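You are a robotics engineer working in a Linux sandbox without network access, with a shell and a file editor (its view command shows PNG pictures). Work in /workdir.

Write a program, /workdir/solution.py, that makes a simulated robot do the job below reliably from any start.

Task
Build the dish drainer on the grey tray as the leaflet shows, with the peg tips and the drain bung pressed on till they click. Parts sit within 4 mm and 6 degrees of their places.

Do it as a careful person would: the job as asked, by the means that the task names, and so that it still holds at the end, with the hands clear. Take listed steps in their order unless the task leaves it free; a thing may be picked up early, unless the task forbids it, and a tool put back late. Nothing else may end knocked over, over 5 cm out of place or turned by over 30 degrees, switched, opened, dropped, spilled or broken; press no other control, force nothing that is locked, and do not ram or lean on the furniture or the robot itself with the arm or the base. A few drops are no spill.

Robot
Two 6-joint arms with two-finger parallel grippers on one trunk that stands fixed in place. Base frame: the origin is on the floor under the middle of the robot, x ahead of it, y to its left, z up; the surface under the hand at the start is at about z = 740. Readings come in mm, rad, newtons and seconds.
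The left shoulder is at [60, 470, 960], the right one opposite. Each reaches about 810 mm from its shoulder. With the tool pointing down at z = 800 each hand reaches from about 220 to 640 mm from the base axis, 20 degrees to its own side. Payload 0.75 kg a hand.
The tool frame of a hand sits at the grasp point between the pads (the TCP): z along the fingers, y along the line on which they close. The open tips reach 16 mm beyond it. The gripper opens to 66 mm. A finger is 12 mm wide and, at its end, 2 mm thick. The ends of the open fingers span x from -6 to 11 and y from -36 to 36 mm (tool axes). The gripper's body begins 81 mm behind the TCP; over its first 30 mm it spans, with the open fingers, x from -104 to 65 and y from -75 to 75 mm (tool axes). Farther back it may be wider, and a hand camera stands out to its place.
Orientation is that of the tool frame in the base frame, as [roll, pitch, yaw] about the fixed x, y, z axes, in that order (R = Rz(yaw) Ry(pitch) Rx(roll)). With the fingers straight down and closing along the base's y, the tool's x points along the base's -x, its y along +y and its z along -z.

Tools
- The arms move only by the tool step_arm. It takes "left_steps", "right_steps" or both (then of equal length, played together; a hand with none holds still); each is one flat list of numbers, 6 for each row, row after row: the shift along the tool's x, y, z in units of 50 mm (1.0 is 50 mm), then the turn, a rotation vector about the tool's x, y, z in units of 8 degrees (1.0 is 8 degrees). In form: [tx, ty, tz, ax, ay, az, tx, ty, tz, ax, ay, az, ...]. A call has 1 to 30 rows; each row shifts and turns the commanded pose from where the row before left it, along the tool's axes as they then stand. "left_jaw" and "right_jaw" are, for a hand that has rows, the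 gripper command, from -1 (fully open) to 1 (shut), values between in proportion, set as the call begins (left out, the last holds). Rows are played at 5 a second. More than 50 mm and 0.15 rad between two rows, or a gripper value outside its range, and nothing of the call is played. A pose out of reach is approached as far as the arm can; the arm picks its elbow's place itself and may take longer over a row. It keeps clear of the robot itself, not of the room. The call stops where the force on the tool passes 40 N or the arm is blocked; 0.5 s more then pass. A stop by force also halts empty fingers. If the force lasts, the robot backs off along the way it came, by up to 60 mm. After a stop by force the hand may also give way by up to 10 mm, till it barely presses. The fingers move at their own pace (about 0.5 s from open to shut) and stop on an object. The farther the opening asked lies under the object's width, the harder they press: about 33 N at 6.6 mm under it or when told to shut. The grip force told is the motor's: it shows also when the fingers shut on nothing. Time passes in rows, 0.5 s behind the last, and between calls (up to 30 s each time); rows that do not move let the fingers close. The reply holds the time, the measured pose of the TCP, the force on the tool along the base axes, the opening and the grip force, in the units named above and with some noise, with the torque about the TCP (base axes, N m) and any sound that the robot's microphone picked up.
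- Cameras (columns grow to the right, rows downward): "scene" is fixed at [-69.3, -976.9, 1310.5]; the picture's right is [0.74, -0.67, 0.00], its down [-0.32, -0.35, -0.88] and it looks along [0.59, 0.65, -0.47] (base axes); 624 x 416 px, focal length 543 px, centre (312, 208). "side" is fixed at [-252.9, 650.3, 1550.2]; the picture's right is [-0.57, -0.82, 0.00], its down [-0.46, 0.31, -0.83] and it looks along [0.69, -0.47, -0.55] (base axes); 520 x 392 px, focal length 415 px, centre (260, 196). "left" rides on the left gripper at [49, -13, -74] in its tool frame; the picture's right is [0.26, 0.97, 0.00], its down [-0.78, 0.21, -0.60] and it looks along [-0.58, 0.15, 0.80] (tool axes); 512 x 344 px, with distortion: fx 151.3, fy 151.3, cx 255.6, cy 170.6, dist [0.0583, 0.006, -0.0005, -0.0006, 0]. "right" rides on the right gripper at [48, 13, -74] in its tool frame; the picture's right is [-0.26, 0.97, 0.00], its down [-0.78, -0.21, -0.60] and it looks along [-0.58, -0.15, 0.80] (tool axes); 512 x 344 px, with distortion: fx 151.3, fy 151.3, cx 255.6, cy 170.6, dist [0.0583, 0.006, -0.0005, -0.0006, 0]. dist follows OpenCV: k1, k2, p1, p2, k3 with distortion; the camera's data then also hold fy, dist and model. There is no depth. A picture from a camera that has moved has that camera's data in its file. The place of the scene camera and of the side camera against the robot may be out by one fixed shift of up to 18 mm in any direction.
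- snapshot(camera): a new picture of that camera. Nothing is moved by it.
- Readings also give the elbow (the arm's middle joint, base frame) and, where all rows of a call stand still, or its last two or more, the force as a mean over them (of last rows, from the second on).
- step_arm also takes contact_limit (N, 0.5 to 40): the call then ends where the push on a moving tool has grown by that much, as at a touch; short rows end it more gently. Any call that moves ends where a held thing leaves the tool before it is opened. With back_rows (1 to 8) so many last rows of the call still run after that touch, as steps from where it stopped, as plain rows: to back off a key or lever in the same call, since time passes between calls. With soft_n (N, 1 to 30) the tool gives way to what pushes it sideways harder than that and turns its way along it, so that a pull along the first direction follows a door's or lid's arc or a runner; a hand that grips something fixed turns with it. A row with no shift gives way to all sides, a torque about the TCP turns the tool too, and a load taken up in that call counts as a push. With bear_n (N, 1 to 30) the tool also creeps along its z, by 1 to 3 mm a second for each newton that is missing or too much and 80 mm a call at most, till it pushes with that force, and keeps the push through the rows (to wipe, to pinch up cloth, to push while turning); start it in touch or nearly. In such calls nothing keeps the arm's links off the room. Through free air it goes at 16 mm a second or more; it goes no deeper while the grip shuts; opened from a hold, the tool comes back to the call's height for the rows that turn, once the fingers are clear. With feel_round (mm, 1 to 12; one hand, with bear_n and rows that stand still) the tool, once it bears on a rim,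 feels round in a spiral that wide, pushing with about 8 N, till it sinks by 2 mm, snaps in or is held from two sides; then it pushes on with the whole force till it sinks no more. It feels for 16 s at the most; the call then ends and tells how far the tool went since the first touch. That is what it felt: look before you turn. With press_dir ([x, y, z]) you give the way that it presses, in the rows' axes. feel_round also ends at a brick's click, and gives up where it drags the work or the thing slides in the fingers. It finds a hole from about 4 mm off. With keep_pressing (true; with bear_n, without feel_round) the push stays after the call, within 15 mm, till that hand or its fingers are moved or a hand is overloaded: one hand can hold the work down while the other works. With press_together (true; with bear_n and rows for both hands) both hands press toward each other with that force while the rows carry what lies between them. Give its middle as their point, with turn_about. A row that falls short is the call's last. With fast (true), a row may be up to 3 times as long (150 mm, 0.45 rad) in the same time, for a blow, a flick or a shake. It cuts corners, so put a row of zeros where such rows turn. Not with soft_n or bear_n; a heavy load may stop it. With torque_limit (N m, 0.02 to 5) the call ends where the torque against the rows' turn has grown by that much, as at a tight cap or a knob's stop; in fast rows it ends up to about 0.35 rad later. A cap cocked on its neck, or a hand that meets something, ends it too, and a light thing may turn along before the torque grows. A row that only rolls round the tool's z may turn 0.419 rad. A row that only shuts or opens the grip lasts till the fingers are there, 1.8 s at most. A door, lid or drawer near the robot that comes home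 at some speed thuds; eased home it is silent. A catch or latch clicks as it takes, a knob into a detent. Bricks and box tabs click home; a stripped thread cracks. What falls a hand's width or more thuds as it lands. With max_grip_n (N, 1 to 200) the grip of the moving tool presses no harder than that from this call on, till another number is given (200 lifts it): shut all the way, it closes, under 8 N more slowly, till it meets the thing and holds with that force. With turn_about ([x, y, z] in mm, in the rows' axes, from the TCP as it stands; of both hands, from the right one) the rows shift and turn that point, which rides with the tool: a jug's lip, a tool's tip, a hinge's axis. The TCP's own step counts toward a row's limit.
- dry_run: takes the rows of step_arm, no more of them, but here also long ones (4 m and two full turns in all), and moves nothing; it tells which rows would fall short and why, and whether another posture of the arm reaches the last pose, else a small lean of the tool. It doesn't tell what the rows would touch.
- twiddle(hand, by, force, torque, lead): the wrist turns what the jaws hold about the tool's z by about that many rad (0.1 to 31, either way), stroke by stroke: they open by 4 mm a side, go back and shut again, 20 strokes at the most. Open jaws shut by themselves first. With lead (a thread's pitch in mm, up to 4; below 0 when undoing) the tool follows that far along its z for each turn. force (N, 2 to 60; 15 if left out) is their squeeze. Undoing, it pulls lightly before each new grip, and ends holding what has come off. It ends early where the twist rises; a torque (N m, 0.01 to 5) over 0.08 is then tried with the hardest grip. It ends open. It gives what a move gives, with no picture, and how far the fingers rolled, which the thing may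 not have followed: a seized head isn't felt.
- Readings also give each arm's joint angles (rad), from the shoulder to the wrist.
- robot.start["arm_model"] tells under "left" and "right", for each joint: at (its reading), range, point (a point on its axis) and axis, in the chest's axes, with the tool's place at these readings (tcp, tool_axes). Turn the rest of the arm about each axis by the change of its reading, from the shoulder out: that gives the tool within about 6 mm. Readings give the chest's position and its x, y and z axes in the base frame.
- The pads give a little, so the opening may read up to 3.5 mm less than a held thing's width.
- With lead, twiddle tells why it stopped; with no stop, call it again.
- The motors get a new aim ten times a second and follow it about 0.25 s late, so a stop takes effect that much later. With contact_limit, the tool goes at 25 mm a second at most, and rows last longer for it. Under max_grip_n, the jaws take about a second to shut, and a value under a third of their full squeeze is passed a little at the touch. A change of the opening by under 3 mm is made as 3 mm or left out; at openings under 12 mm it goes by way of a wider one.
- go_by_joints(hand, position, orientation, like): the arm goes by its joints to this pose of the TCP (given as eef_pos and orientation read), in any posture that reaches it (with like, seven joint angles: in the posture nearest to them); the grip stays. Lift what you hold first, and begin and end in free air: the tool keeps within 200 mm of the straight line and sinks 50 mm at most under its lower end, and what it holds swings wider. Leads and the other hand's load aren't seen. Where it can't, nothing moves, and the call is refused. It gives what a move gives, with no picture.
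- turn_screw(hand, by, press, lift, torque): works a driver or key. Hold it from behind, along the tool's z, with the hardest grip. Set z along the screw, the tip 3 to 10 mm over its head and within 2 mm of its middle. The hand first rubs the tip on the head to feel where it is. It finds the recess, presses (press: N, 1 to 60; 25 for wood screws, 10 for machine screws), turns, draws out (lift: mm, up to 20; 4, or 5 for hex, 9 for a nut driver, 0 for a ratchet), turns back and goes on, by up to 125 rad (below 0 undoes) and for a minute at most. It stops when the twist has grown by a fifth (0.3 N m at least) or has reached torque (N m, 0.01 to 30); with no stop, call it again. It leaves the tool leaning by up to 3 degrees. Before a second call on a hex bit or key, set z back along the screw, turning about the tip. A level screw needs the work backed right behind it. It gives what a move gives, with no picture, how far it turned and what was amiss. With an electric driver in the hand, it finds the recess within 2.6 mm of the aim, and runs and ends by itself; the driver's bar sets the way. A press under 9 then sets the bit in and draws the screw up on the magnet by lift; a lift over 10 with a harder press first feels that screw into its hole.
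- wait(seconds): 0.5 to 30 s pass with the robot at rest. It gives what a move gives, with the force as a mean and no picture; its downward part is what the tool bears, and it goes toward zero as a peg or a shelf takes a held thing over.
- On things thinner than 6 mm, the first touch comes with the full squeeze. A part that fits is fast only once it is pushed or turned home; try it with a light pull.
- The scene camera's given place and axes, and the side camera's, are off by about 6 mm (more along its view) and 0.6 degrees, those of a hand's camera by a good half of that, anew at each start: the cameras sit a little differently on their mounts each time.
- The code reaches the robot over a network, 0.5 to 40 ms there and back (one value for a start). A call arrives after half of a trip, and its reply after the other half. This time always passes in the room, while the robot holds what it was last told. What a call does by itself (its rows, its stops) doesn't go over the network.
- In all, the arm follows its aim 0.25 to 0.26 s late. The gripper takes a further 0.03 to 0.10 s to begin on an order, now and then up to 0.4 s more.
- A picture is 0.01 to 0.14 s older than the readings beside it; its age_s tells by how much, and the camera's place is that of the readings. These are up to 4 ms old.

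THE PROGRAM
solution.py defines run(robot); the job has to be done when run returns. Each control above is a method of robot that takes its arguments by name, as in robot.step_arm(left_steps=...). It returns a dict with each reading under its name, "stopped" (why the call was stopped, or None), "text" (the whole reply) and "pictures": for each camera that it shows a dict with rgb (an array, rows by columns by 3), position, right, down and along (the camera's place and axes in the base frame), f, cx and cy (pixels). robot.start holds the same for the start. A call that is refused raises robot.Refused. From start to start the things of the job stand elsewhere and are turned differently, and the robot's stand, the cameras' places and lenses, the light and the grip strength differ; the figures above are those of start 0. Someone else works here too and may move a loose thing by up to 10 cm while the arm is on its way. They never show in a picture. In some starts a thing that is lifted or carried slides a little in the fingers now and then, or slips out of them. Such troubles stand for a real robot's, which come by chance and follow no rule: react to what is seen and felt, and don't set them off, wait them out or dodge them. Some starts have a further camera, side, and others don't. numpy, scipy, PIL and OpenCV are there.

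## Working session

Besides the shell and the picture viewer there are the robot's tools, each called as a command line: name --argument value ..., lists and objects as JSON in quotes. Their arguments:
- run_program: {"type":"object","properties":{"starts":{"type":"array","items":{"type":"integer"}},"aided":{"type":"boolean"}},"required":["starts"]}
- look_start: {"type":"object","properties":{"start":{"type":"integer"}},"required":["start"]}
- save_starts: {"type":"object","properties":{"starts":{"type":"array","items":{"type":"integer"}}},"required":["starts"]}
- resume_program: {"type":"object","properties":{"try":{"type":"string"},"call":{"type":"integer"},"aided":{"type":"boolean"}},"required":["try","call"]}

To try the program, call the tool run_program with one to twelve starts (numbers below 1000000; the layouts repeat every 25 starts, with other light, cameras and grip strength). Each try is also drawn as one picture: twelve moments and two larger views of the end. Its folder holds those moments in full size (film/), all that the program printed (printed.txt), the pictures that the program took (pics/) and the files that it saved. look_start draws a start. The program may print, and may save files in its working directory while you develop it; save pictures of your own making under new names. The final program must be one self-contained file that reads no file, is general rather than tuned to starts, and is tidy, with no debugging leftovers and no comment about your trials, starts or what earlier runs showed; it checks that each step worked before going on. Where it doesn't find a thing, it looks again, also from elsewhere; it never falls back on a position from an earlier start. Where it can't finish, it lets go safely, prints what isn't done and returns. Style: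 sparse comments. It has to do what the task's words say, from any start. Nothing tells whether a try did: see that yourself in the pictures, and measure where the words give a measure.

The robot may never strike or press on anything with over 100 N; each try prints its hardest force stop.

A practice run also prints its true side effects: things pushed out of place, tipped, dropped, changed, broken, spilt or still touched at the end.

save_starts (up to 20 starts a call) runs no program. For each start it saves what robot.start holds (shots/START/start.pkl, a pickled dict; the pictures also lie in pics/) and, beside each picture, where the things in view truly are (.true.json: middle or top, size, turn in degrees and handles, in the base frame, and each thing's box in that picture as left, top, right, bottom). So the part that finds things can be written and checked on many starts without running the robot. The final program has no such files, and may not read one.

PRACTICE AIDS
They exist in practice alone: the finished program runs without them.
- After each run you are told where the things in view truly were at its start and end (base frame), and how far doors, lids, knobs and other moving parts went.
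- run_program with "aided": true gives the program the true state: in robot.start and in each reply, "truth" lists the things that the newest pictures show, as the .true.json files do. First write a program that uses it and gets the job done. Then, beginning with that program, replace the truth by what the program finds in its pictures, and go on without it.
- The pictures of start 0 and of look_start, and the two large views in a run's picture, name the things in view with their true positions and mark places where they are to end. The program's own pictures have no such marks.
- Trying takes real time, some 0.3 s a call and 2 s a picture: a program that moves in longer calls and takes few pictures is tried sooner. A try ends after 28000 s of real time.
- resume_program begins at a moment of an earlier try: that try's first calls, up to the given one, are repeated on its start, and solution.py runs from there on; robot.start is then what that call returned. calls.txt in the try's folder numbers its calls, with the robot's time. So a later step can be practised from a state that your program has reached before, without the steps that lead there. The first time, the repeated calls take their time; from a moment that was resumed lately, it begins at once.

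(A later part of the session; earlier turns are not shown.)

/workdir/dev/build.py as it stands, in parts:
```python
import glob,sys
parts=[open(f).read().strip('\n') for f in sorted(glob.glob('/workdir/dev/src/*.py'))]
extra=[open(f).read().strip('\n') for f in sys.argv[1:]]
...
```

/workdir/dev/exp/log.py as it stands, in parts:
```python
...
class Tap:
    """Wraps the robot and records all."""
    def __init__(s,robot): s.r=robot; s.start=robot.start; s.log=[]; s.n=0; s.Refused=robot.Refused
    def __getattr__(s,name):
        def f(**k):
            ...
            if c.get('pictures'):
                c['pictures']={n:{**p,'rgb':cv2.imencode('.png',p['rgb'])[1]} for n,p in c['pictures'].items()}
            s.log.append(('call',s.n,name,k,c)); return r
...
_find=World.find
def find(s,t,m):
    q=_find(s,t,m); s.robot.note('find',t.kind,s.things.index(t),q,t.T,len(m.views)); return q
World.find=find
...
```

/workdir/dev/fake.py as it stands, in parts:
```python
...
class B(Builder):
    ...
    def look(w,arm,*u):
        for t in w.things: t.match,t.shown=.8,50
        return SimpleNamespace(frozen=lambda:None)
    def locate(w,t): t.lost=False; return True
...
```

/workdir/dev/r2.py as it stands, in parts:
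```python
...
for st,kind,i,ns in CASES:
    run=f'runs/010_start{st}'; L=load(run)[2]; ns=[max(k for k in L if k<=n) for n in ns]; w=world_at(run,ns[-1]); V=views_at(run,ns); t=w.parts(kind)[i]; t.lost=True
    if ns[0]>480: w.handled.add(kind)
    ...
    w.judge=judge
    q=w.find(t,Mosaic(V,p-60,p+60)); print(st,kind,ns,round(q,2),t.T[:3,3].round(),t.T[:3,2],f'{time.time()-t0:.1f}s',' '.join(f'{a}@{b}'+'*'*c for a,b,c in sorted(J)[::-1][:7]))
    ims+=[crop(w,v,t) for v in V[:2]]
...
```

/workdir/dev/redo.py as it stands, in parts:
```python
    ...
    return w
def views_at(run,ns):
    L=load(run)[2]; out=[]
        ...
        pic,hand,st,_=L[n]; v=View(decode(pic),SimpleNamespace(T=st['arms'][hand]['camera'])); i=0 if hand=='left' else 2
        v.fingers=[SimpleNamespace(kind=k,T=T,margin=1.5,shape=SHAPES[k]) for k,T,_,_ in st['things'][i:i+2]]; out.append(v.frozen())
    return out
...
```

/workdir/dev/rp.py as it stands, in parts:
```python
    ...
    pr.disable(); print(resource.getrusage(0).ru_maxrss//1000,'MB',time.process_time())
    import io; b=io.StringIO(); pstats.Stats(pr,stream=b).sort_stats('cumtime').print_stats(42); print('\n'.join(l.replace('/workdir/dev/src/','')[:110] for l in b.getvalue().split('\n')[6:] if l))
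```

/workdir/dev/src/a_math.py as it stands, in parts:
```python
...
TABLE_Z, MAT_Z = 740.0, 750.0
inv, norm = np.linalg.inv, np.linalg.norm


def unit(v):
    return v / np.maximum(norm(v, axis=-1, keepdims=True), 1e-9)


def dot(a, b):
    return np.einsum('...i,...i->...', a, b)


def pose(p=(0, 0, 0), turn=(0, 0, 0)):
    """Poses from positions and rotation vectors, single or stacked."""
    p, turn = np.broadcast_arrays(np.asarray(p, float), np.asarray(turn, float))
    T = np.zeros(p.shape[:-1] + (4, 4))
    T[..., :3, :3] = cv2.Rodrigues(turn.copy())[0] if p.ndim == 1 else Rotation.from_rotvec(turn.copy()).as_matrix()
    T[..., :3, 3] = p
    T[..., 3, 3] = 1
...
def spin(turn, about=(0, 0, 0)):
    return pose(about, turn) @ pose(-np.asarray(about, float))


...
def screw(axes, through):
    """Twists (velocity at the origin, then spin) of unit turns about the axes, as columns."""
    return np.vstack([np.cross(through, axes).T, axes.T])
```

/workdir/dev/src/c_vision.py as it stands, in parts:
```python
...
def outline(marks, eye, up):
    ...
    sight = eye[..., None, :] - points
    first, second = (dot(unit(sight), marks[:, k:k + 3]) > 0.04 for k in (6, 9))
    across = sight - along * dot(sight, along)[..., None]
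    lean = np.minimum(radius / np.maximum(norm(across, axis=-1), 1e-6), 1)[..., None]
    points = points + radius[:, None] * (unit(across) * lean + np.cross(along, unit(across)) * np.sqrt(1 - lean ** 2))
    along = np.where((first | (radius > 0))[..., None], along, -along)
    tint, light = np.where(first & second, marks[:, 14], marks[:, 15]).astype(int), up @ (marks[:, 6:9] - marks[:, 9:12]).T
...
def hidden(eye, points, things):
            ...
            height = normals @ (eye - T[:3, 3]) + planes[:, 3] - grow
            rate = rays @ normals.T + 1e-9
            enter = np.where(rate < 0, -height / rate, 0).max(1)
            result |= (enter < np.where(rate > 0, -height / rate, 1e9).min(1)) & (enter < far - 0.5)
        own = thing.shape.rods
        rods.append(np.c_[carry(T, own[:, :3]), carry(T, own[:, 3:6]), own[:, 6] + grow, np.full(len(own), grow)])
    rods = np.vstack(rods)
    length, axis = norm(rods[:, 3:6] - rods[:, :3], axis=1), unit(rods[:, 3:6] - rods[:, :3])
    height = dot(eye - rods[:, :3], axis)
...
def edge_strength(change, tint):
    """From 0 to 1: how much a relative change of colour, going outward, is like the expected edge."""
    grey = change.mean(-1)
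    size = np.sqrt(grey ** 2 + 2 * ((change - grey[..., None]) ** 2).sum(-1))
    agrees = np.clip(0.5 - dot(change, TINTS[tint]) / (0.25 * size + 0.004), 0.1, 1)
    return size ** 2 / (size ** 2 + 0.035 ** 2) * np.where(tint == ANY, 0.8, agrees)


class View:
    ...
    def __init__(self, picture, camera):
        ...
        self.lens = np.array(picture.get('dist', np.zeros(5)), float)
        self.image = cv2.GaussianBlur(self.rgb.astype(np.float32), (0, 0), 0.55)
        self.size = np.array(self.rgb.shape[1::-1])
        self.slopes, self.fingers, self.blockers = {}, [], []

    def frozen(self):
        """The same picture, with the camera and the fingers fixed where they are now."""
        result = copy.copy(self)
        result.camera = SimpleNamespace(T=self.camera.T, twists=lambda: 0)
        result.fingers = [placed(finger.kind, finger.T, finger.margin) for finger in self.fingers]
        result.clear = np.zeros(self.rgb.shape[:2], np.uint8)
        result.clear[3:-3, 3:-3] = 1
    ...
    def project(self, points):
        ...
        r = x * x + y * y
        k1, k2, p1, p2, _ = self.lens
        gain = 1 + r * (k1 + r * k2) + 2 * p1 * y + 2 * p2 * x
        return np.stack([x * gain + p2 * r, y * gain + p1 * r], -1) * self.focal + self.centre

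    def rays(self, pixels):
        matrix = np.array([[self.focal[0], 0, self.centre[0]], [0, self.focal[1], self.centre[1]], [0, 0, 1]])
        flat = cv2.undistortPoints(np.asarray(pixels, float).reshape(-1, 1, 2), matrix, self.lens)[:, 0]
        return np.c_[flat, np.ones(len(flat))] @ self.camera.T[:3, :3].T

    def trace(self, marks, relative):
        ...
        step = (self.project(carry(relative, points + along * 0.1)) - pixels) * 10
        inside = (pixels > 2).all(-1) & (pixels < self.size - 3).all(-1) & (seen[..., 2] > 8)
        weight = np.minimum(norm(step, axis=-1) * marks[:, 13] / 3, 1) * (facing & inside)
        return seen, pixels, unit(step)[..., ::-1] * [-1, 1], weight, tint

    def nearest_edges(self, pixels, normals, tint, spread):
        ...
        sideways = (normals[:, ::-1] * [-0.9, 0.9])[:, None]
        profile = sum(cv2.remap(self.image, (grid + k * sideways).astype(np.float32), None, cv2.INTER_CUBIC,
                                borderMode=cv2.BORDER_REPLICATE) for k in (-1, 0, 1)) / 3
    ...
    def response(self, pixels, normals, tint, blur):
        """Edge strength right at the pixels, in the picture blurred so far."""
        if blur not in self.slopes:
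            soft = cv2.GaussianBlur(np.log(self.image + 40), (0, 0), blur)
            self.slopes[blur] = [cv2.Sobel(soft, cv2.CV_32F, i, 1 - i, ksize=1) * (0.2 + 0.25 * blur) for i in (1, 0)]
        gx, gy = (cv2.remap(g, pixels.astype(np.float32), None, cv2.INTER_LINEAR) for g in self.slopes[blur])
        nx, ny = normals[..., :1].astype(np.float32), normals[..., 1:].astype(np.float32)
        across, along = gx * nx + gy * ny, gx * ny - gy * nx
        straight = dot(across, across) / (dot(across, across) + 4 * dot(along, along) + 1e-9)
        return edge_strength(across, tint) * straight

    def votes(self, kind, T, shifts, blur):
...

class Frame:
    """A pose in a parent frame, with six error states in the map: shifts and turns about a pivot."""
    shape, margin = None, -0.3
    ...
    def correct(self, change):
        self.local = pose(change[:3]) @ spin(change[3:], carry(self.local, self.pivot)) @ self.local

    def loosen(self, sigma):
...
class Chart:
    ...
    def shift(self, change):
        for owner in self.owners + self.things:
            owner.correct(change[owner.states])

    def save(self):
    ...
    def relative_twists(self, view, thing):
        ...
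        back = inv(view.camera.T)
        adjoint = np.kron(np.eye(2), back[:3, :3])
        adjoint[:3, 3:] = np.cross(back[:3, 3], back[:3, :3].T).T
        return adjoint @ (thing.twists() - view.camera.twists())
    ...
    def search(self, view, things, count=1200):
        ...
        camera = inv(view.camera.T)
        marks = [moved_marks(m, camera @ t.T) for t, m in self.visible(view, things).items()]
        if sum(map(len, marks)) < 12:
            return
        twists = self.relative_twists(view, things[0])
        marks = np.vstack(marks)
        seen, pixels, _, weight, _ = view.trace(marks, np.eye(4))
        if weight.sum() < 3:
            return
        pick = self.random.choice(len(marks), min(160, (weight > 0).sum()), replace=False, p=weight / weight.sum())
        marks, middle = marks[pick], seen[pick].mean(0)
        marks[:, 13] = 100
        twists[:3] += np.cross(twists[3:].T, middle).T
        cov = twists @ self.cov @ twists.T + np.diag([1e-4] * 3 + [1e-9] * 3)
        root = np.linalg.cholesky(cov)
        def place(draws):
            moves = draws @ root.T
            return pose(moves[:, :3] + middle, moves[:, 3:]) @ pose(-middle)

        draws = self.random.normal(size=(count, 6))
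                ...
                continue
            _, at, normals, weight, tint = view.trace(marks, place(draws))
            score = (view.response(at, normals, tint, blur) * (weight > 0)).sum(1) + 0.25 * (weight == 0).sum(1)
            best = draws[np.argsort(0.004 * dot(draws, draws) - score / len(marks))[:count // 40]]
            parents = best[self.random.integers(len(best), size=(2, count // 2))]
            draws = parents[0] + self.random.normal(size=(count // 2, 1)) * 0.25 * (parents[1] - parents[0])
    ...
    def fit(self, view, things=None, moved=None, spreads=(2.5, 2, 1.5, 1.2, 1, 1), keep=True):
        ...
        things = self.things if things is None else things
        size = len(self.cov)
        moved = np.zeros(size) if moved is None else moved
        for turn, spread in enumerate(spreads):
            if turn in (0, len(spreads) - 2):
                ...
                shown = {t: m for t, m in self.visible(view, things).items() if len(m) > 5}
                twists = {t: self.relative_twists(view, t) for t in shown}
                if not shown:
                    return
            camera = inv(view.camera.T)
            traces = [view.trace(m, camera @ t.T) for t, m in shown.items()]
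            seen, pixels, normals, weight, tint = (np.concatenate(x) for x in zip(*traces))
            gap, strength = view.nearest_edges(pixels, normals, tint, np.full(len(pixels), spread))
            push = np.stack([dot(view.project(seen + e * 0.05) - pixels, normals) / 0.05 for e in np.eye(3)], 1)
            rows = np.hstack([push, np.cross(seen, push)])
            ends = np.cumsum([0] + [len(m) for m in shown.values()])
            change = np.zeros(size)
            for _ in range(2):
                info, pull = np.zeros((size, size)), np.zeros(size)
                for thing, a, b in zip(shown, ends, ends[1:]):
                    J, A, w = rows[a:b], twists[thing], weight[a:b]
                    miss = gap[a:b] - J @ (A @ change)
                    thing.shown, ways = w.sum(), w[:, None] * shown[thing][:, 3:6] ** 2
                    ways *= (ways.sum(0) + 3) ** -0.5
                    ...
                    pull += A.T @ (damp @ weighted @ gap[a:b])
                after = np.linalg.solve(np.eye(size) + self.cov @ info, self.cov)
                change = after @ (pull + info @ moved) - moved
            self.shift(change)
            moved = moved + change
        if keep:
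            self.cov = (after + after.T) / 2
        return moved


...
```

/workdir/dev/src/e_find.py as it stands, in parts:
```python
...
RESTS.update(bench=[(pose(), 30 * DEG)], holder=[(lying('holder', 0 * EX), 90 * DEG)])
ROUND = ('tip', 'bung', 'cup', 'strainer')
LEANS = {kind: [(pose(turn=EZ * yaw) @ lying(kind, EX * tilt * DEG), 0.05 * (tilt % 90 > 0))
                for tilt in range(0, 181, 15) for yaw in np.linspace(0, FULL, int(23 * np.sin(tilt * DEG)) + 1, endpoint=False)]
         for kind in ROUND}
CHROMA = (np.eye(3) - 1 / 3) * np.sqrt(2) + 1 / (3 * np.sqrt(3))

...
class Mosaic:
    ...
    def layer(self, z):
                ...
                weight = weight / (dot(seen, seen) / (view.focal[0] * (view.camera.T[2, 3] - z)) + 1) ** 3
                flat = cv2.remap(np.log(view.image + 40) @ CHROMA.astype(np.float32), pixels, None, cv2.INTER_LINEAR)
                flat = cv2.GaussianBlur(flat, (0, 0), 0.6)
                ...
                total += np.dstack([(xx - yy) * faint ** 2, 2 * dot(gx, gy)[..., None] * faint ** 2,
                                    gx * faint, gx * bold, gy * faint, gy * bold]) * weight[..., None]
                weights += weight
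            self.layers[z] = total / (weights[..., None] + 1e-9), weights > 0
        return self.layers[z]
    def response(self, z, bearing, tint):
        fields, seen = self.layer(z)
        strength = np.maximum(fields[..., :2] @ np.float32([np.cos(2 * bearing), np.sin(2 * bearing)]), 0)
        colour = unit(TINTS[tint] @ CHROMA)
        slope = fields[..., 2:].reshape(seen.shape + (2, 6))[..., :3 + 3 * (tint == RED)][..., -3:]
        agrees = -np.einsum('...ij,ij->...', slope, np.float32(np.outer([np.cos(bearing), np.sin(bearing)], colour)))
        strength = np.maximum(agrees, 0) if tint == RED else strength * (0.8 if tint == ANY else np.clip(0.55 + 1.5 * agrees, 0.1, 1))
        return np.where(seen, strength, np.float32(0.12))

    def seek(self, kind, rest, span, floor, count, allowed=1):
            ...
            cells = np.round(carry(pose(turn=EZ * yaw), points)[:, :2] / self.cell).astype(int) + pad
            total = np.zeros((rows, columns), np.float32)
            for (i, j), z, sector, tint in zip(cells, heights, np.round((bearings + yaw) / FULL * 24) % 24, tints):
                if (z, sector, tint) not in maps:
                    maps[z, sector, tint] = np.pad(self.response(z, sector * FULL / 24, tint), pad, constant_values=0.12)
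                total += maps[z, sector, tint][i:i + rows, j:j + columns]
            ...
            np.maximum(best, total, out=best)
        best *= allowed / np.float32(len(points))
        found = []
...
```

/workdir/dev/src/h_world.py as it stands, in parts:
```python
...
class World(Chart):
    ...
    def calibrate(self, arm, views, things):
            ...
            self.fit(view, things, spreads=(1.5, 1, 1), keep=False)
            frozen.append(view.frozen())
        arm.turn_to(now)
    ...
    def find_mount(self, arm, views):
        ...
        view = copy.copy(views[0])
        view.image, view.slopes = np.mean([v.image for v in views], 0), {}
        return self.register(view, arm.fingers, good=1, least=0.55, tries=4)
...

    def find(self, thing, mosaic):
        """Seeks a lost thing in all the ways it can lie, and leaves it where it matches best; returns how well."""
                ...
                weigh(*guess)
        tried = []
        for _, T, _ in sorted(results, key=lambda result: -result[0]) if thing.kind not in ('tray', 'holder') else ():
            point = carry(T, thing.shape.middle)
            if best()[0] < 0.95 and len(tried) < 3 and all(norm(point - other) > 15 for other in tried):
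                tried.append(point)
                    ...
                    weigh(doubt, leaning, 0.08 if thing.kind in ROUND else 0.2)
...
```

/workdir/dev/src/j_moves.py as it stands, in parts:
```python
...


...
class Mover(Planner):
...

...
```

```bash
cd /workdir; grep -n "norm(" dev/src/*.py | grep -v "axis=-1\|axis=1" | grep "axis" ; cat > /tmp/e.py <<'EOF'
import sys,re,glob; sys.path.insert(0,'/workdir/dev')
from ed import sub
sub('a_','''inv, norm = np.linalg.inv, np.linalg.norm


def unit(v):
    return v / np.maximum(norm(v, axis=-1, keepdims=True), 1e-9)


def dot(a, b):
    return np.einsum('...i,...i->...', a, b)
''','''inv = np.linalg.inv


def dot(a, b):
    return np.einsum('...i,...i->...', a, b)


def norm(v):
    return np.sqrt(dot(v, v))


def unit(v):
    return v / np.maximum(norm(v), 1e-9)[..., None]


def cross(a, b):
    return a[..., [1, 2, 0]] * b[..., [2, 0, 1]] - a[..., [2, 0, 1]] * b[..., [1, 2, 0]]
''')
sub('a_','''    p, turn = np.broadcast_arrays(np.asarray(p, float), np.asarray(turn, float))
    T = np.zeros(p.shape[:-1] + (4, 4))
    T[..., :3, :3] = cv2.Rodrigues(turn.copy())[0] if p.ndim == 1 else Rotation.from_rotvec(turn.copy()).as_matrix()
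''','''    p, turn = np.asarray(p, float), np.array(turn, float)
    T = np.zeros(max(p.shape[:-1], turn.shape[:-1]) + (4, 4))
    T[..., :3, :3] = cv2.Rodrigues(turn)[0] if turn.ndim == 1 else Rotation.from_rotvec(turn).as_matrix()
''')
sub('a_','''    return pose(about, turn) @ pose(-np.asarray(about, float))
''','''    T = pose(about, turn)
    T[..., :3, 3] -= T[..., :3, :3] @ about
    return T
''')
sub('a_','np.cross(through, axes).T','cross(through, axes).T')
for f in glob.glob('/workdir/dev/src/*.py'):
    s=open(f).read(); out=''; i=0
    while True:
        j=s.find('norm(',i)
        if j<0: out+=s[i:]; break
        k=j+5; d=1
        while d: d+={'(':1,')':-1}.get(s[k],0); k+=1
        inner=re.sub(r', axis=-?1$','',s[j+5:k-1])
        out+=s[i:j+5]+inner+')'; i=k
    open(f,'w').write(out)
sub('c_','''    first, second = (dot(unit(sight), marks[:, k:k + 3]) > 0.04 for k in (6, 9))
    across = sight - along * dot(sight, along)[..., None]
    lean = np.minimum(radius / np.maximum(norm(across), 1e-6), 1)[..., None]
    points = points + radius[:, None] * (unit(across) * lean + np.cross(along, unit(across)) * np.sqrt(1 - lean ** 2))
''','''    grazing, across = 0.04 * norm(sight), sight - along * dot(sight, along)[..., None]
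    first, second = (dot(sight, marks[:, k:k + 3]) > grazing for k in (6, 9))
    lean, across = np.minimum(radius / np.maximum(norm(across), 1e-6), 1)[..., None], unit(across)
    points = points + radius[:, None] * (across * lean + cross(along, across) * np.sqrt(1 - lean ** 2))
''')
sub('c_','''            rate = rays @ normals.T + 1e-9
            enter = np.where(rate < 0, -height / rate, 0).max(1)
            result |= (enter < np.where(rate > 0, -height / rate, 1e9).min(1)) & (enter < far - 0.5)
''','''            rate = normals @ rays.T + 1e-9
            meets = -height[:, None] / rate
            enter = np.where(rate < 0, meets, 0).max(0)
            result |= (enter < np.where(rate > 0, meets, 1e9).min(0)) & (enter < far - 0.5)
''')
sub('c_','''        own = thing.shape.rods
        rods.append(np.c_[carry(T, own[:, :3]), carry(T, own[:, 3:6]), own[:, 6] + grow, np.full(len(own), grow)])
''','''        own = thing.shape.rods
        if len(own):
            rods.append(np.hstack([carry(T, own[:, :3]), carry(T, own[:, 3:6]), own[:, 6:] * (1, 0) + grow]))
''')
sub('c_','''    grey = change.mean(-1)
    size = np.sqrt(grey ** 2 + 2 * ((change - grey[..., None]) ** 2).sum(-1))
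''','''    size = np.sqrt(np.abs(2 * dot(change, change) - 5 * dot(change, TINTS[BRIGHT]) ** 2))
''')
sub('c_',"np.where(tint == ANY, 0.8, agrees)\n","""np.where(tint == ANY, np.float32(0.8), agrees)


@functools.lru_cache(6)
def slopes(view, blur):
    soft = cv2.GaussianBlur(np.log(view.image + 40), (0, 0), blur)
    return [cv2.Sobel(soft, cv2.CV_32F, i, 1 - i, ksize=1, scale=0.2 + 0.25 * blur) for i in (1, 0)]
""")
sub('c_',"self.slopes, self.fingers, self.blockers = {}, [], []","self.fingers, self.blockers = [], []")
sub('c_','''        if blur not in self.slopes:
            soft = cv2.GaussianBlur(np.log(self.image + 40), (0, 0), blur)
            self.slopes[blur] = [cv2.Sobel(soft, cv2.CV_32F, i, 1 - i, ksize=1) * (0.2 + 0.25 * blur) for i in (1, 0)]
''','')
sub('c_',"for g in self.slopes[blur])","for g in slopes(self, blur))")
sub('c_','''        straight = dot(across, across) / (dot(across, across) + 4 * dot(along, along) + 1e-9)
        return edge_strength(across, tint) * straight
''','''        return edge_strength(across, tint) / (1 + 4 * dot(along, along) / (dot(across, across) + 1e-9))
''')
sub('h_',"view.image, view.slopes = np.mean([v.image for v in views], 0), {}","view.image = sum(v.image for v in views) / len(views)")
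sub('c_','''        inside = (pixels > 2).all(-1) & (pixels < self.size - 3).all(-1) & (seen[..., 2] > 8)
        weight = np.minimum(norm(step) * marks[:, 13] / 3, 1) * (facing & inside)
''','''        weight = np.minimum(norm(step) * marks[:, 13] / 3, 1) * (facing & self.contains(pixels) & (seen[..., 2] > 8))
''')
sub('c_','''    def rays(self, pixels):
        matrix = np.array([[self.focal[0], 0, self.centre[0]], [0, self.focal[1], self.centre[1]], [0, 0, 1]])
        flat = cv2.undistortPoints(np.asarray(pixels, float).reshape(-1, 1, 2), matrix, self.lens)[:, 0]
        return np.c_[flat, np.ones(len(flat))] @ self.camera.T[:3, :3].T
''','''    def contains(self, pixels):
        inside = (pixels > 2) & (pixels < self.size - 3)
        return inside[..., 0] & inside[..., 1]
''')
sub('c_','''        k1, k2, p1, p2, _ = self.lens
''','''        k1, k2, p1, p2, _ = self.lens.tolist()
''')
sub('c_','''        return np.stack([x * gain + p2 * r, y * gain + p1 * r], -1) * self.focal + self.centre
''','''        (fx, fy), (cx, cy) = self.focal.tolist(), self.centre.tolist()
        return np.stack([(x * gain + p2 * r) * fx + cx, (y * gain + p1 * r) * fy + cy], -1)
''')
# frozen views ride with the mat
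sub('c_','''    def frozen(self):
        """The same picture, with the camera and the fingers fixed where they are now."""
        result = copy.copy(self)
        result.camera = SimpleNamespace(T=self.camera.T, twists=lambda: 0)
        result.fingers = [placed(finger.kind, finger.T, finger.margin) for finger in self.fingers]
''','''    def frozen(self, ground=None):
        """The same picture, with the camera and the fingers fixed to the ground where they are now."""
        result = copy.copy(self)
        result.camera = Fixture(ground, self.camera.T) if ground else self.camera
        result.fingers = [placed(finger.kind, finger.T, finger.margin) for finger in self.fingers]
''')
sub('c_','''class Frame:
''','''class Fixture:
    """A pose that goes with a frame and has no errors of its own."""

    def __init__(self, parent, T):
        self.parent, self.local, self.twists = parent, inv(parent.T) @ T, parent.twists

    @property
    def T(self):
        return self.parent.T @ self.local


class Frame:
''')
sub('c_','''        self.local = pose(change[:3]) @ spin(change[3:], carry(self.local, self.pivot)) @ self.local
''','''        move = spin(change[3:], carry(self.local, self.pivot))
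        move[:3, 3] += change[:3]
        self.local = move @ self.local
''')
sub('c_','''            owner.correct(change[owner.states])
''','''            if change[owner.states].any():
                owner.correct(change[owner.states])
''')
sub('c_','''        marks = [moved_marks(m, camera @ t.T) for t, m in self.visible(view, things).items()]
        if sum(map(len, marks)) < 12:
            return
        twists = self.relative_twists(view, things[0])
        marks = np.vstack(marks)
        seen, pixels, _, weight, _ = view.trace(marks, np.eye(4))
        if weight.sum() < 3:
            return
        pick = self.random.choice(len(marks), min(160, (weight > 0).sum()), replace=False, p=weight / weight.sum())
        marks, middle = marks[pick], seen[pick].mean(0)
        marks[:, 13] = 100
        twists[:3] += np.cross(twists[3:].T, middle).T
''','''        traces = [view.trace(m, camera @ t.T) for t, m in self.visible(view, things).items()]
        seen, pixels, normals, weight, tint = (np.concatenate(x) for x in zip(*traces))
        if len(seen) < 12 or weight.sum() < 3:
            return
        pick = self.random.choice(len(seen), min(160, (weight > 0).sum()), replace=False, p=weight / weight.sum())
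        twists, middle = self.relative_twists(view, things[0]), seen[pick].mean(0)
        twists[:3] += cross(twists[3:].T, middle).T
''')
sub('c_','''            return pose(moves[:, :3] + middle, moves[:, 3:]) @ pose(-middle)
''','''            return view.project(carry(np.float32(pose(moves[:, :3] + middle, moves[:, 3:])), np.float32(seen[pick] - middle)))
''')
sub('c_',"np.median(norm(view.trace(marks, place(draws[:30]))[1] - pixels[pick]))","np.median(norm(place(draws[:30]) - pixels[pick]))")
sub('c_','''            _, at, normals, weight, tint = view.trace(marks, place(draws))
            score = (view.response(at, normals, tint, blur) * (weight > 0)).sum(1) + 0.25 * (weight == 0).sum(1)
            best = draws[np.argsort(0.004 * dot(draws, draws) - score / len(marks))[:count // 40]]
''','''            at = place(draws)
            score = np.where(view.contains(at), view.response(at, normals[pick], tint[pick], blur), 0.25).mean(1)
            best = draws[np.argsort(0.004 * dot(draws, draws) - score)[:count // 40]]
''')
# the filter works on the states that the picture touches
sub('c_','''        size = len(self.cov)
        moved = np.zeros(size) if moved is None else moved
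''','''        moved = np.zeros(len(self.cov)) if moved is None else moved
''')
sub('c_','''                twists = {t: self.relative_twists(view, t) for t in shown}
                if not shown:
                    return
''','''                if not shown:
                    return
                twists = np.array([self.relative_twists(view, t) for t in shown])
                active = np.flatnonzero(twists.any(axis=(0, 1)))
                twists, size, cov = twists[..., active], len(active), self.cov[:, active]
''')
sub('c_',"rows = np.hstack([push, np.cross(seen, push)])","rows = np.hstack([push, cross(seen, push)])")
sub('c_',"            change = np.zeros(size)\n","            change = np.zeros(len(moved))\n")
sub('c_','''                for thing, a, b in zip(shown, ends, ends[1:]):
                    J, A, w = rows[a:b], twists[thing], weight[a:b]
                    miss = gap[a:b] - J @ (A @ change)
''','''                for thing, A, a, b in zip(shown, twists, ends, ends[1:]):
                    J, w = rows[a:b], weight[a:b]
                    miss = gap[a:b] - J @ (A @ change[active])
''')
sub('c_','''                after = np.linalg.solve(np.eye(size) + self.cov @ info, self.cov)
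                change = after @ (pull + info @ moved) - moved
''','''                shrink = np.eye(size) + info @ cov[active]
                change = cov @ np.linalg.solve(shrink, pull + info @ moved[active]) - moved
''')
sub('c_','''            self.cov = (after + after.T) / 2
        return moved
''','''            drop = cov @ np.linalg.solve(shrink, info) @ cov.T
            self.cov = self.cov - (drop + drop.T) / 2
''')
sub('c_',"adjoint = np.kron(np.eye(2), back[:3, :3])\n        adjoint[:3, 3:] = np.cross(","adjoint = np.zeros((6, 6))\n        adjoint[:3, :3] = adjoint[3:, 3:] = back[:3, :3]\n        adjoint[:3, 3:] = cross(")
sub('h_',"frozen.append(view.frozen())","frozen.append(view.frozen(self.mat))")
sub('j_',"self.look(arm, *unsure).frozen()","self.look(arm, *unsure).frozen(self.mat)")
sub('j_',"self.look(arm).frozen()","self.look(arm).frozen(self.mat)")
# mosaic in less memory
sub('e_',"self.layers[z] = total / (weights[..., None] + 1e-9), weights > 0","self.layers[z] = np.moveaxis(total * 127 / (weights[..., None] + 1e-9), -1, 0).round().astype(np.int8, order='C'), weights > 0")
sub('e_','''        fields, seen = self.layer(z)
        strength = np.maximum(fields[..., :2] @ np.float32([np.cos(2 * bearing), np.sin(2 * bearing)]), 0)
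        colour = unit(TINTS[tint] @ CHROMA)
        slope = fields[..., 2:].reshape(seen.shape + (2, 6))[..., :3 + 3 * (tint == RED)][..., -3:]
        agrees = -np.einsum('...ij,ij->...', slope, np.float32(np.outer([np.cos(bearing), np.sin(bearing)], colour)))
        strength = np.maximum(agrees, 0) if tint == RED else strength * (0.8 if tint == ANY else np.clip(0.55 + 1.5 * agrees, 0.1, 1))
        return np.where(seen, strength, np.float32(0.12))
''','''        """From 0 to 255 at each cell: how much it is like an edge with that outward bearing and tint."""
        fields, seen = self.layer(z)

        def mixed(first, weights):
            return sum(field * np.float32(weight / 127) for field, weight in zip(fields[first:], weights))

        strength = np.maximum(mixed(0, [np.cos(2 * bearing), np.sin(2 * bearing)]), 0)
        agrees = mixed(8 if tint == RED else 2, -np.outer([np.cos(bearing), np.sin(bearing)], unit(TINTS[tint] @ CHROMA)).ravel())
        strength = agrees if tint == RED else strength * (0.8 if tint == ANY else np.clip(0.55 + 1.5 * agrees, 0.1, 1))
        return np.where(seen, np.uint8(strength.clip(0, 1) * 255), np.uint8(UNSEEN))
''')
sub('e_',"gx * faint, gx * bold, gy * faint, gy * bold","gx * faint, gy * faint, gx * bold, gy * bold")
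sub('e_',"CHROMA = ","UNSEEN = 30\nCHROMA = ")
sub('e_',"total = np.zeros((rows, columns), np.float32)\n","total = np.zeros((rows, columns), np.uint16)\n")
sub('e_',"pad, constant_values=0.12)","pad, constant_values=UNSEEN)")
sub('e_',"best *= allowed / np.float32(len(points))","best *= allowed / np.float32(255 * len(points))")
sub('dev/redo.py',"out.append(v.frozen())","out.append(v.frozen(w.mat))") if 0 else None
sub('/workdir/dev/redo.py',"def views_at(run,ns):","def views_at(run,ns,w):")
sub('/workdir/dev/redo.py',"v.frozen()","v.frozen(w.mat)")
sub('/workdir/dev/r2.py',"views_at(run,ns)","views_at(run,ns,w)")
sub('/workdir/dev/fake.py',"frozen=lambda:None","frozen=lambda g:None")
EOF
python /tmp/e.py; grep -n "axis=" dev/src/*.py | cut -c1-160; timeout 570 python dev/rp.py runs/011_start28 43
```

```text
dev/src/i_plan.py:184:        return np.vstack([low, high]), room - norm(np.ptp(thing.shape.probes[:, :2], axis=0)) / 2
dev/src/b_shapes.py:23:        return np.ptp(self.probes[:, :3], axis=0).max()
dev/src/b_shapes.py:28:        self.probes = np.unique(np.vstack([self.probes, np.c_[points, np.full(len(points), radius)].round(2)]), axis=0)
dev/src/b_shapes.py:64:        planes = np.unique(ConvexHull(corners).equations.round(4), axis=0)
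dev/src/c_vision.py:131:        best = np.argmax((worth * np.exp(-0.5 * (steps / spread[:, None]) ** 2))[:, 1:-1], axis=1) + 1
dev/src/c_vision.py:323:                active = np.flatnonzero(twists.any(axis=(0, 1)))
dev/src/i_plan.py:126:        for flat in np.argsort(costs, axis=None)[:min((costs < NEVER).sum(), 1500)]:
dev/src/i_plan.py:184:        return np.vstack([low, high]), room - norm(np.ptp(thing.shape.probes[:, :2], axis=0)) / 2
end 43
271 MB 23.536860843
        1    0.000    0.000   19.539   19.539 k_job.py:343(build)
        1    0.000    0.000   19.539   19.539 j_moves.py:177(survey)
      201    0.908    0.005    9.593    0.048 c_vision.py:311(fit)
        1    0.000    0.000    8.598    8.598 j_moves.py:150(search_in)
        3    0.000    0.000    8.097    2.699 h_world.py:159(find)
        4    0.003    0.001    7.954    1.988 h_world.py:77(calibrate)
       34    0.005    0.000    7.878    0.232 c_vision.py:241(register)
       30    0.001    0.000    4.248    0.142 h_world.py:163(weigh)
       30    0.005    0.000    4.230    0.141 h_world.py:106(judge)
        4    1.830    0.457    4.178    1.044 e_find.py:76(seek)
        3    0.001    0.000    3.843    1.281 h_world.py:118(guesses)
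        1    0.000    0.000    3.764    3.764 j_moves.py:188(views)
       38    0.135    0.004    3.592    0.095 c_vision.py:278(search)
      440    0.108    0.000    2.373    0.005 c_vision.py:262(visible)
      983    0.545    0.001    2.369    0.002 c_vision.py:119(nearest_edges)
      135    0.654    0.005    2.152    0.016 c_vision.py:136(response)
     2470    0.208    0.000    2.111    0.001 c_vision.py:109(trace)
      319    0.071    0.000    2.074    0.007 e_find.py:64(response)
        2    0.000    0.000    2.041    1.020 j_moves.py:141(confirm)
        4    0.001    0.000    1.856    0.464 j_moves.py:108(tour)
      319    0.900    0.003    1.846    0.006 e_find.py:41(layer)
    36275    0.204    0.000    1.540    0.000 a_math.py:24(dot)
      884    0.968    0.001    1.469    0.002 c_vision.py:20(hidden)
     3439    1.441    0.000    1.441    0.000 {remap}
     1957    0.130    0.000    1.394    0.001 {built-in method builtins.sum}
        2    0.000    0.000    1.391    0.695 j_moves.py:122(sweep)
     8376    0.836    0.000    1.367    0.000 c_vision.py:95(project)
    36275    1.231    0.000    1.231    0.000 {built-in method numpy._core._multiarray_umath.c_einsum}
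       21    0.001    0.000    1.218    0.058 j_moves.py:30(travel)
        2    0.003    0.001    1.197    0.598 h_world.py:92(find_mount)
     3932    0.247    0.000    1.195    0.000 c_vision.py:125(<genexpr>)
     1021    0.069    0.000    1.195    0.001 c_vision.py:228(shift)
     2474    0.525    0.000    0.937    0.000 c_vision.py:6(outline)
     1118    0.328    0.000    0.926    0.001 c_vision.py:55(edge_strength)
    25599    0.790    0.000    0.918    0.000 a_math.py:67(carry)
     2282    0.190    0.000    0.770    0.000 d_links.py:32(chain)
     9047    0.165    0.000    0.734    0.000 a_math.py:40(pose)
       21    0.002    0.000    0.732    0.035 i_plan.py:198(route)
      173    0.024    0.000    0.725    0.004 c_vision.py:291(place)
     4984    0.058    0.000    0.593    0.000 c_vision.py:194(correct)
     1708    0.008    0.000    0.589    0.000 d_links.py:39(tool)
```

```bash
cd /workdir; cat > dev/s1.py <<'EOF'
from rp import *
run=sys.argv[1]; r=Replay(run,39); w=Builder(r); keep={}
_c=w.calibrate
def cal(arm,views,things):
    f=_c(arm,views,things); keep[arm.hand]=f; print(arm.hand,len(views),len(f),'mat',w.mat.T[:3,3],'holder',w.holder.local[:3,3],rotvec(w.holder.local)*1e3,'bias',(arm.bias*1e3).round(),'cam',(inv(arm.mount)@arm.camera.local)[:3,3],rotvec(inv(arm.mount)@arm.camera.local)*1e3); return f
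w.calibrate=cal
_f=w.find
def find(t,m):
    q=_f(t,m); print('find',t.kind,round(q,2),t.T[:3,3],t.T[:3,2]); return q
w.find=find
try: w.survey()
except End as e: print('end',e)
V=keep['right']+keep['left']; w.tray.lost=False
sheet([overlay(w,V[i],2,None,(60,0,460,260)) for i in map(int,sys.argv[2:])],2,'dev/v/a.png')
EOF
python dev/s1.py runs/011_start28 0 1 2 4 10 11
```

```text
left 6 6 mat [565.33  50.85 750.72] holder [ 0.23 -0.52 -0.  ] [-0.14  0.07  0.72] bias [ 11.   2.  -0. -32. -37.  17.] cam [ 1.62 -0.99 -5.61] [3.18 4.55 2.13]
right 10 10 mat [561.41  46.13 750.82] holder [ 0.07 -0.45 -0.  ] [ 0.02  0.   -0.12] bias [ -1.  -2.   3. -18.  -7.  17.] cam [0.17 0.96 3.7 ] [-0.95 -2.89 -2.47]
left 6 6 mat [561.4   46.07 751.19] holder [ 0.14 -0.49 -0.01] [-0.09  0.04  0.07] bias [  3.   3.  -2. -31. -36.  17.] cam [ 1.73 -1.   -6.33] [2.92 4.35 2.69]
right 10 10 mat [561.37  46.05 751.16] holder [ 0.07 -0.45 -0.01] [ 0.07 -0.03 -0.28] bias [ -1.  -2.   4. -18.  -7.  17.] cam [0.25 0.94 3.59] [-0.53 -3.45 -2.26]
find tray 0.63 [ 475.31 -265.5   745.63] [ 0. -0.  1.]
end 39
```

View /workdir/dev/v/a.png

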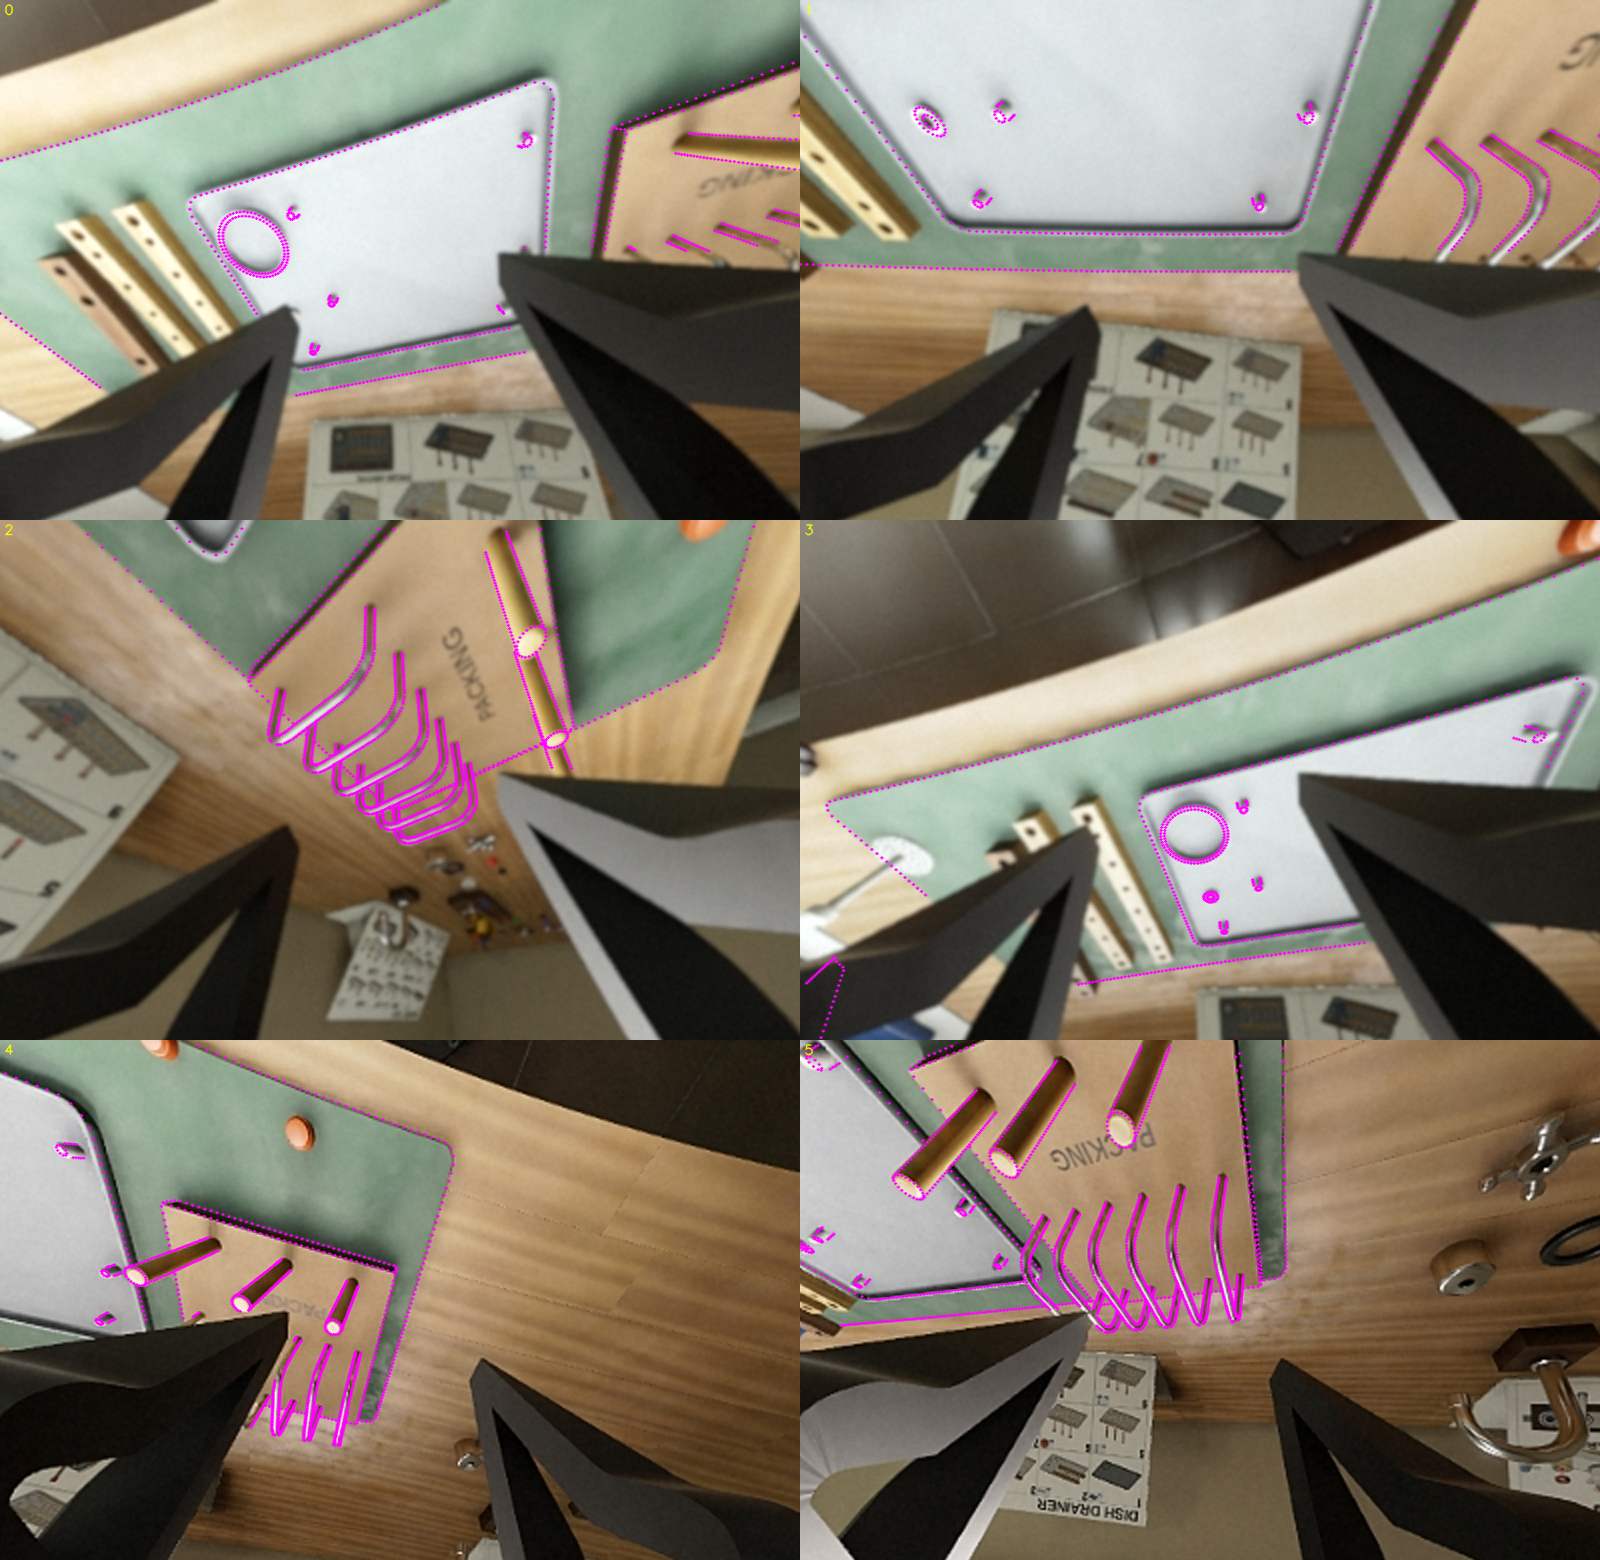

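```bash
cd /workdir; python - <<'EOF'
import sys; sys.path.insert(0,'/workdir/dev')
from ed import sub
sub('e_','''    marks = moved_marks(SHAPES[kind].marks, T)
    lowest = (marks[:, 2] - marks[:, 12] * np.sqrt(1 - np.minimum(marks[:, 5] ** 2, 1))).min()
    middle = (marks[:, :3].min(0) + marks[:, :3].max(0)) / 2
''','''    marks, probes = moved_marks(SHAPES[kind].marks, T), SHAPES[kind].probes
    lowest = min(marks[:, 2].min(), (carry(T, probes[:, :3])[:, 2] - probes[:, 3]).min())
    middle = (marks[:, :3].min(0) + marks[:, :3].max(0)) / 2
''')
EOF
cat > dev/s2.py <<'EOF'
"""Survey offline from the sweep pictures only (no close views)."""
from rp import *
import resource
def survey(run):
    r=Replay(run,60); w=Builder(r); out=[]
    def confirm(t,v): t.lost=False; return True
    w.confirm=confirm; w.locate=lambda t:False
    _f=w.find
    def find(t,m):
        t0=time.time(); q=_f(t,m); out.append(f"{t.kind}:{q:.2f}({t.T[0,3]:.0f},{t.T[1,3]:.0f},{t.T[2,3]-w.mat.T[2,3]:.0f})@{np.degrees(np.arccos(t.T[2,2].clip(-1,1))):.0f} {time.time()-t0:.0f}s"); return q
    w.find=find; t0=time.time()
    try: w.survey()
    except End as e: out.append(f'end {e}')
    print(run[5:],f'matz {w.mat.T[2,3]:.1f}',*out,f'| {time.time()-t0:.0f}s',resource.getrusage(0).ru_maxrss//1000,'MB',flush=True); return w
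if __name__=='__main__':
    for run in sys.argv[1:]: survey('runs/'+run)
EOF
python dev/s2.py 011_start28 010_start4 > /tmp/a.txt & python dev/s2.py 010_start18 010_start17; wait; cat /tmp/a.txt
```

```text
010_start18 matz 753.5 tray:0.91(444,-251,-0)@0 2s cup:0.85(608,-660,-2)@1 19s strainer:0.94(387,-640,0)@0 21s peg rail:0.90(476,-580,-0)@0 3s hoop rail:1.05(476,-466,-0)@0 2s hoop rail:0.89(476,-522,0)@0 2s tip:0.95(364,119,0)@0 1s tip:0.91(298,87,-9)@1 9s tip:0.70(281,98,1)@89 9s bung:1.00(538,-668,-1)@5 8s | 88s 299 MB
010_start17 matz 752.7 tray:1.04(482,-257,-0)@0 3s cup:0.98(671,-643,66)@166 10s strainer:0.96(406,-660,0)@0 9s peg rail:0.96(461,-579,0)@0 1s hoop rail:1.14(478,-462,0)@0 1s hoop rail:1.01(477,-517,1)@0 0s tip:1.03(381,-34,0)@0 1s tip:0.94(320,-156,0)@0 7s tip:0.88(281,-61,9)@179 7s bung:0.66(300,-641,0)@71 8s | 59s 327 MB
011_start28 matz 751.2 tray:0.77(474,-264,-0)@0 4s cup:0.98(605,-669,73)@178 11s strainer:0.84(370,-676,0)@0 21s peg rail:0.82(509,-586,-0)@0 4s hoop rail:1.00(472,-469,-0)@0 2s hoop rail:0.95(472,-525,0)@0 1s tip:1.03(335,51,-0)@0 1s tip:0.91(313,-46,0)@0 5s tip:0.77(294,-128,-10)@1 7s bung:0.82(275,-684,6)@121 10s | 82s 314 MB
010_start4 matz 751.9 tray:1.07(464,-210,-0)@0 2s cup:1.03(615,-623,0)@0 6s strainer:1.07(306,-350,-0)@0 8s peg rail:1.00(460,-529,0)@0 2s hoop rail:1.13(461,-415,1)@0 2s hoop rail:0.98(461,-471,1)@0 0s tip:1.06(320,-19,0)@0 2s tip:0.98(329,75,-0)@0 0s tip:0.96(314,199,-0)@0 0s bung:1.20(278,-509,2)@90 4s | 34s 386 MB
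```

```bash
cd /workdir; cat > /tmp/e.py <<'EOF'
import sys; sys.path.insert(0,'/workdir/dev')
from ed import sub
sub('e_',"0.05 * (tilt % 90 > 0))","0.04 * (tilt > 0) + 0.2 * (tilt > 120 and kind not in SNAPPING))")
sub('e_',"ROUND = ('tip', 'bung', 'cup', 'strainer')","SNAPPING = ('tip', 'bung')\nROUND = SNAPPING + ('cup', 'strainer')")
sub('j_',"SNAPPING = ('tip', 'bung')\n","")
sub('h_','''    def find(self, thing, mosaic):''','''    def find(self, thing, mosaic, enough=0.8):''')
sub('h_','''        tried = []
        for _, T, _ in sorted(results, key=lambda result: -result[0]) if thing.kind not in ('tray', 'holder') else ():
            point = carry(T, thing.shape.middle)
            if best()[0] < 0.95 and len(tried) < 3 and all(norm(point - other) > 15 for other in tried):
                tried.append(point)
                for doubt, leaning in self.postures(thing, mosaic.views, T) if thing.kind in ROUND else [(0.1, T)]:
                    weigh(doubt, leaning, 0.08 if thing.kind in ROUND else 0.2)
''','''        places = []
        for _, T, _ in sorted(results, key=lambda result: -result[0]) if thing.kind not in ('tray', 'holder') else ():
            if len(places) < 3 and all(norm(carry(T, thing.shape.middle) - carry(other, thing.shape.middle)) > 15 for other in places):
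                places.append(T)
                if best()[0] < 0.95:
                    weigh(0.04 + 0.06 * (thing.kind not in ROUND) + 0.06 * (T[2, 2] < 0.8), T, 0.2)
        for T in places:
            for doubt, leaning in self.postures(thing, mosaic.views, T) if thing.kind in ROUND and best()[0] < enough else ():
                weigh(doubt, leaning, 0.08)
            enough = min(enough, 0.8)
''')
sub('j_',"thing.lost = not close or self.find(thing, Mosaic(close, point - reach, point + reach, cell_for(thing))) < 0.68",
 "mosaic = Mosaic(close, point - reach, point + reach, cell_for(thing))\n        thing.lost = not close or self.find(thing, mosaic, 1.05 if thing.kind in SNAPPING else 0.85) < 0.66")
sub('c_','''@functools.lru_cache(6)
def slopes(view, blur):
    soft = cv2.GaussianBlur(np.log(view.image + 40), (0, 0), blur)
''','''@functools.lru_cache(4)
def smoothed(view):
    return cv2.GaussianBlur(view.rgb.astype(np.float32), (0, 0), 0.55)


@functools.lru_cache(4)
def slopes(view, blur):
    soft = cv2.GaussianBlur(np.log(smoothed(view) + 40), (0, 0), blur)
''')
sub('c_',"        self.image = cv2.GaussianBlur(self.rgb.astype(np.float32), (0, 0), 0.55)\n","")
sub('c_',"cv2.remap(self.image, ","cv2.remap(smoothed(self), ")
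sub('h_',"view.image = sum(v.image for v in views) / len(views)","view.rgb = sum(v.rgb / len(views) for v in views)")
sub('e_',"np.log(view.image + 40) @","np.log(smoothed(view) + 40) @")
sub('/workdir/dev/s2.py',"def find(t,m):\n        t0=time.time(); q=_f(t,m)","def find(t,m,*a):\n        t0=time.time(); q=_f(t,m,*a)")
sub('/workdir/dev/r2.py',"Mosaic(V,p-60,p+60))","Mosaic(V,p-45,p+45),1.05)")
sub('/workdir/dev/exp/log.py',"def find(s,t,m):\n    q=_find(s,t,m)","def find(s,t,m,*a):\n    q=_find(s,t,m,*a)")
sub('/workdir/dev/exp/log.py',"c['pictures']={n:{**p,'rgb':cv2.imencode('.png',p['rgb'])[1]} for n,p in c['pictures'].items()}","c['pictures']={n:{**p,'rgb':s.pics} for n,p in c['pictures'].items()}; s.pics+=1")
sub('/workdir/dev/exp/log.py',"s.n=0; s.Refused","s.n=s.pics=0; s.Refused")
EOF
python /tmp/e.py; ls runs/011_start28/pics | head -20; python - <<'EOF'
import pickle,cv2,glob,numpy as np
s,log=pickle.load(open('/workdir/runs/011_start28/log.pkl','rb'))
P=[(l[1],list(l[4]['pictures'].items())) for l in log if l[0]=='call' and l[4].get('pictures')]
F=sorted(glob.glob('/workdir/runs/011_start28/pics/*.png')); print(len(P),len(F),set(len(p) for _,p in P))
print([(n,p[0][0]) for n,p in P[:8]],P[-1][0]); 
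a=cv2.imdecode(P[-1][1][0][1]['rgb'],1); b=cv2.imread(F[-1])[...,::-1]; print(np.abs(a.astype(int)-b).max())
EOF
head -12 runs/011_start28/calls.txt | cut -c1-150
```

```text
000_left.json
000_left.png
000_right.json
000_right.png
000_scene.json
000_scene.png
000_side.json
000_side.png
001_left.json
001_left.png
002_right.json
002_right.png
003_scene.json
003_scene.png
007_left.json
007_left.png
010_left.json
010_left.png
014_left.json
014_left.png
253 257 {1}
[(1, 'left'), (2, 'right'), (3, 'scene'), (7, 'left'), (9, 'left'), (12, 'left'), (14, 'left'), (16, 'left')] 781
0
1 0.1 s snapshot
2 0.1 s snapshot
3 0.2 s snapshot
4 1.5 s go_by_joints
5 2.3 s go_by_joints
6 4.5 s step_arm
7 4.5 s snapshot
8 7.1 s step_arm
9 7.1 s snapshot
10 10.3 s step_arm
11 12.9 s step_arm
12 13.0 s snapshot
```

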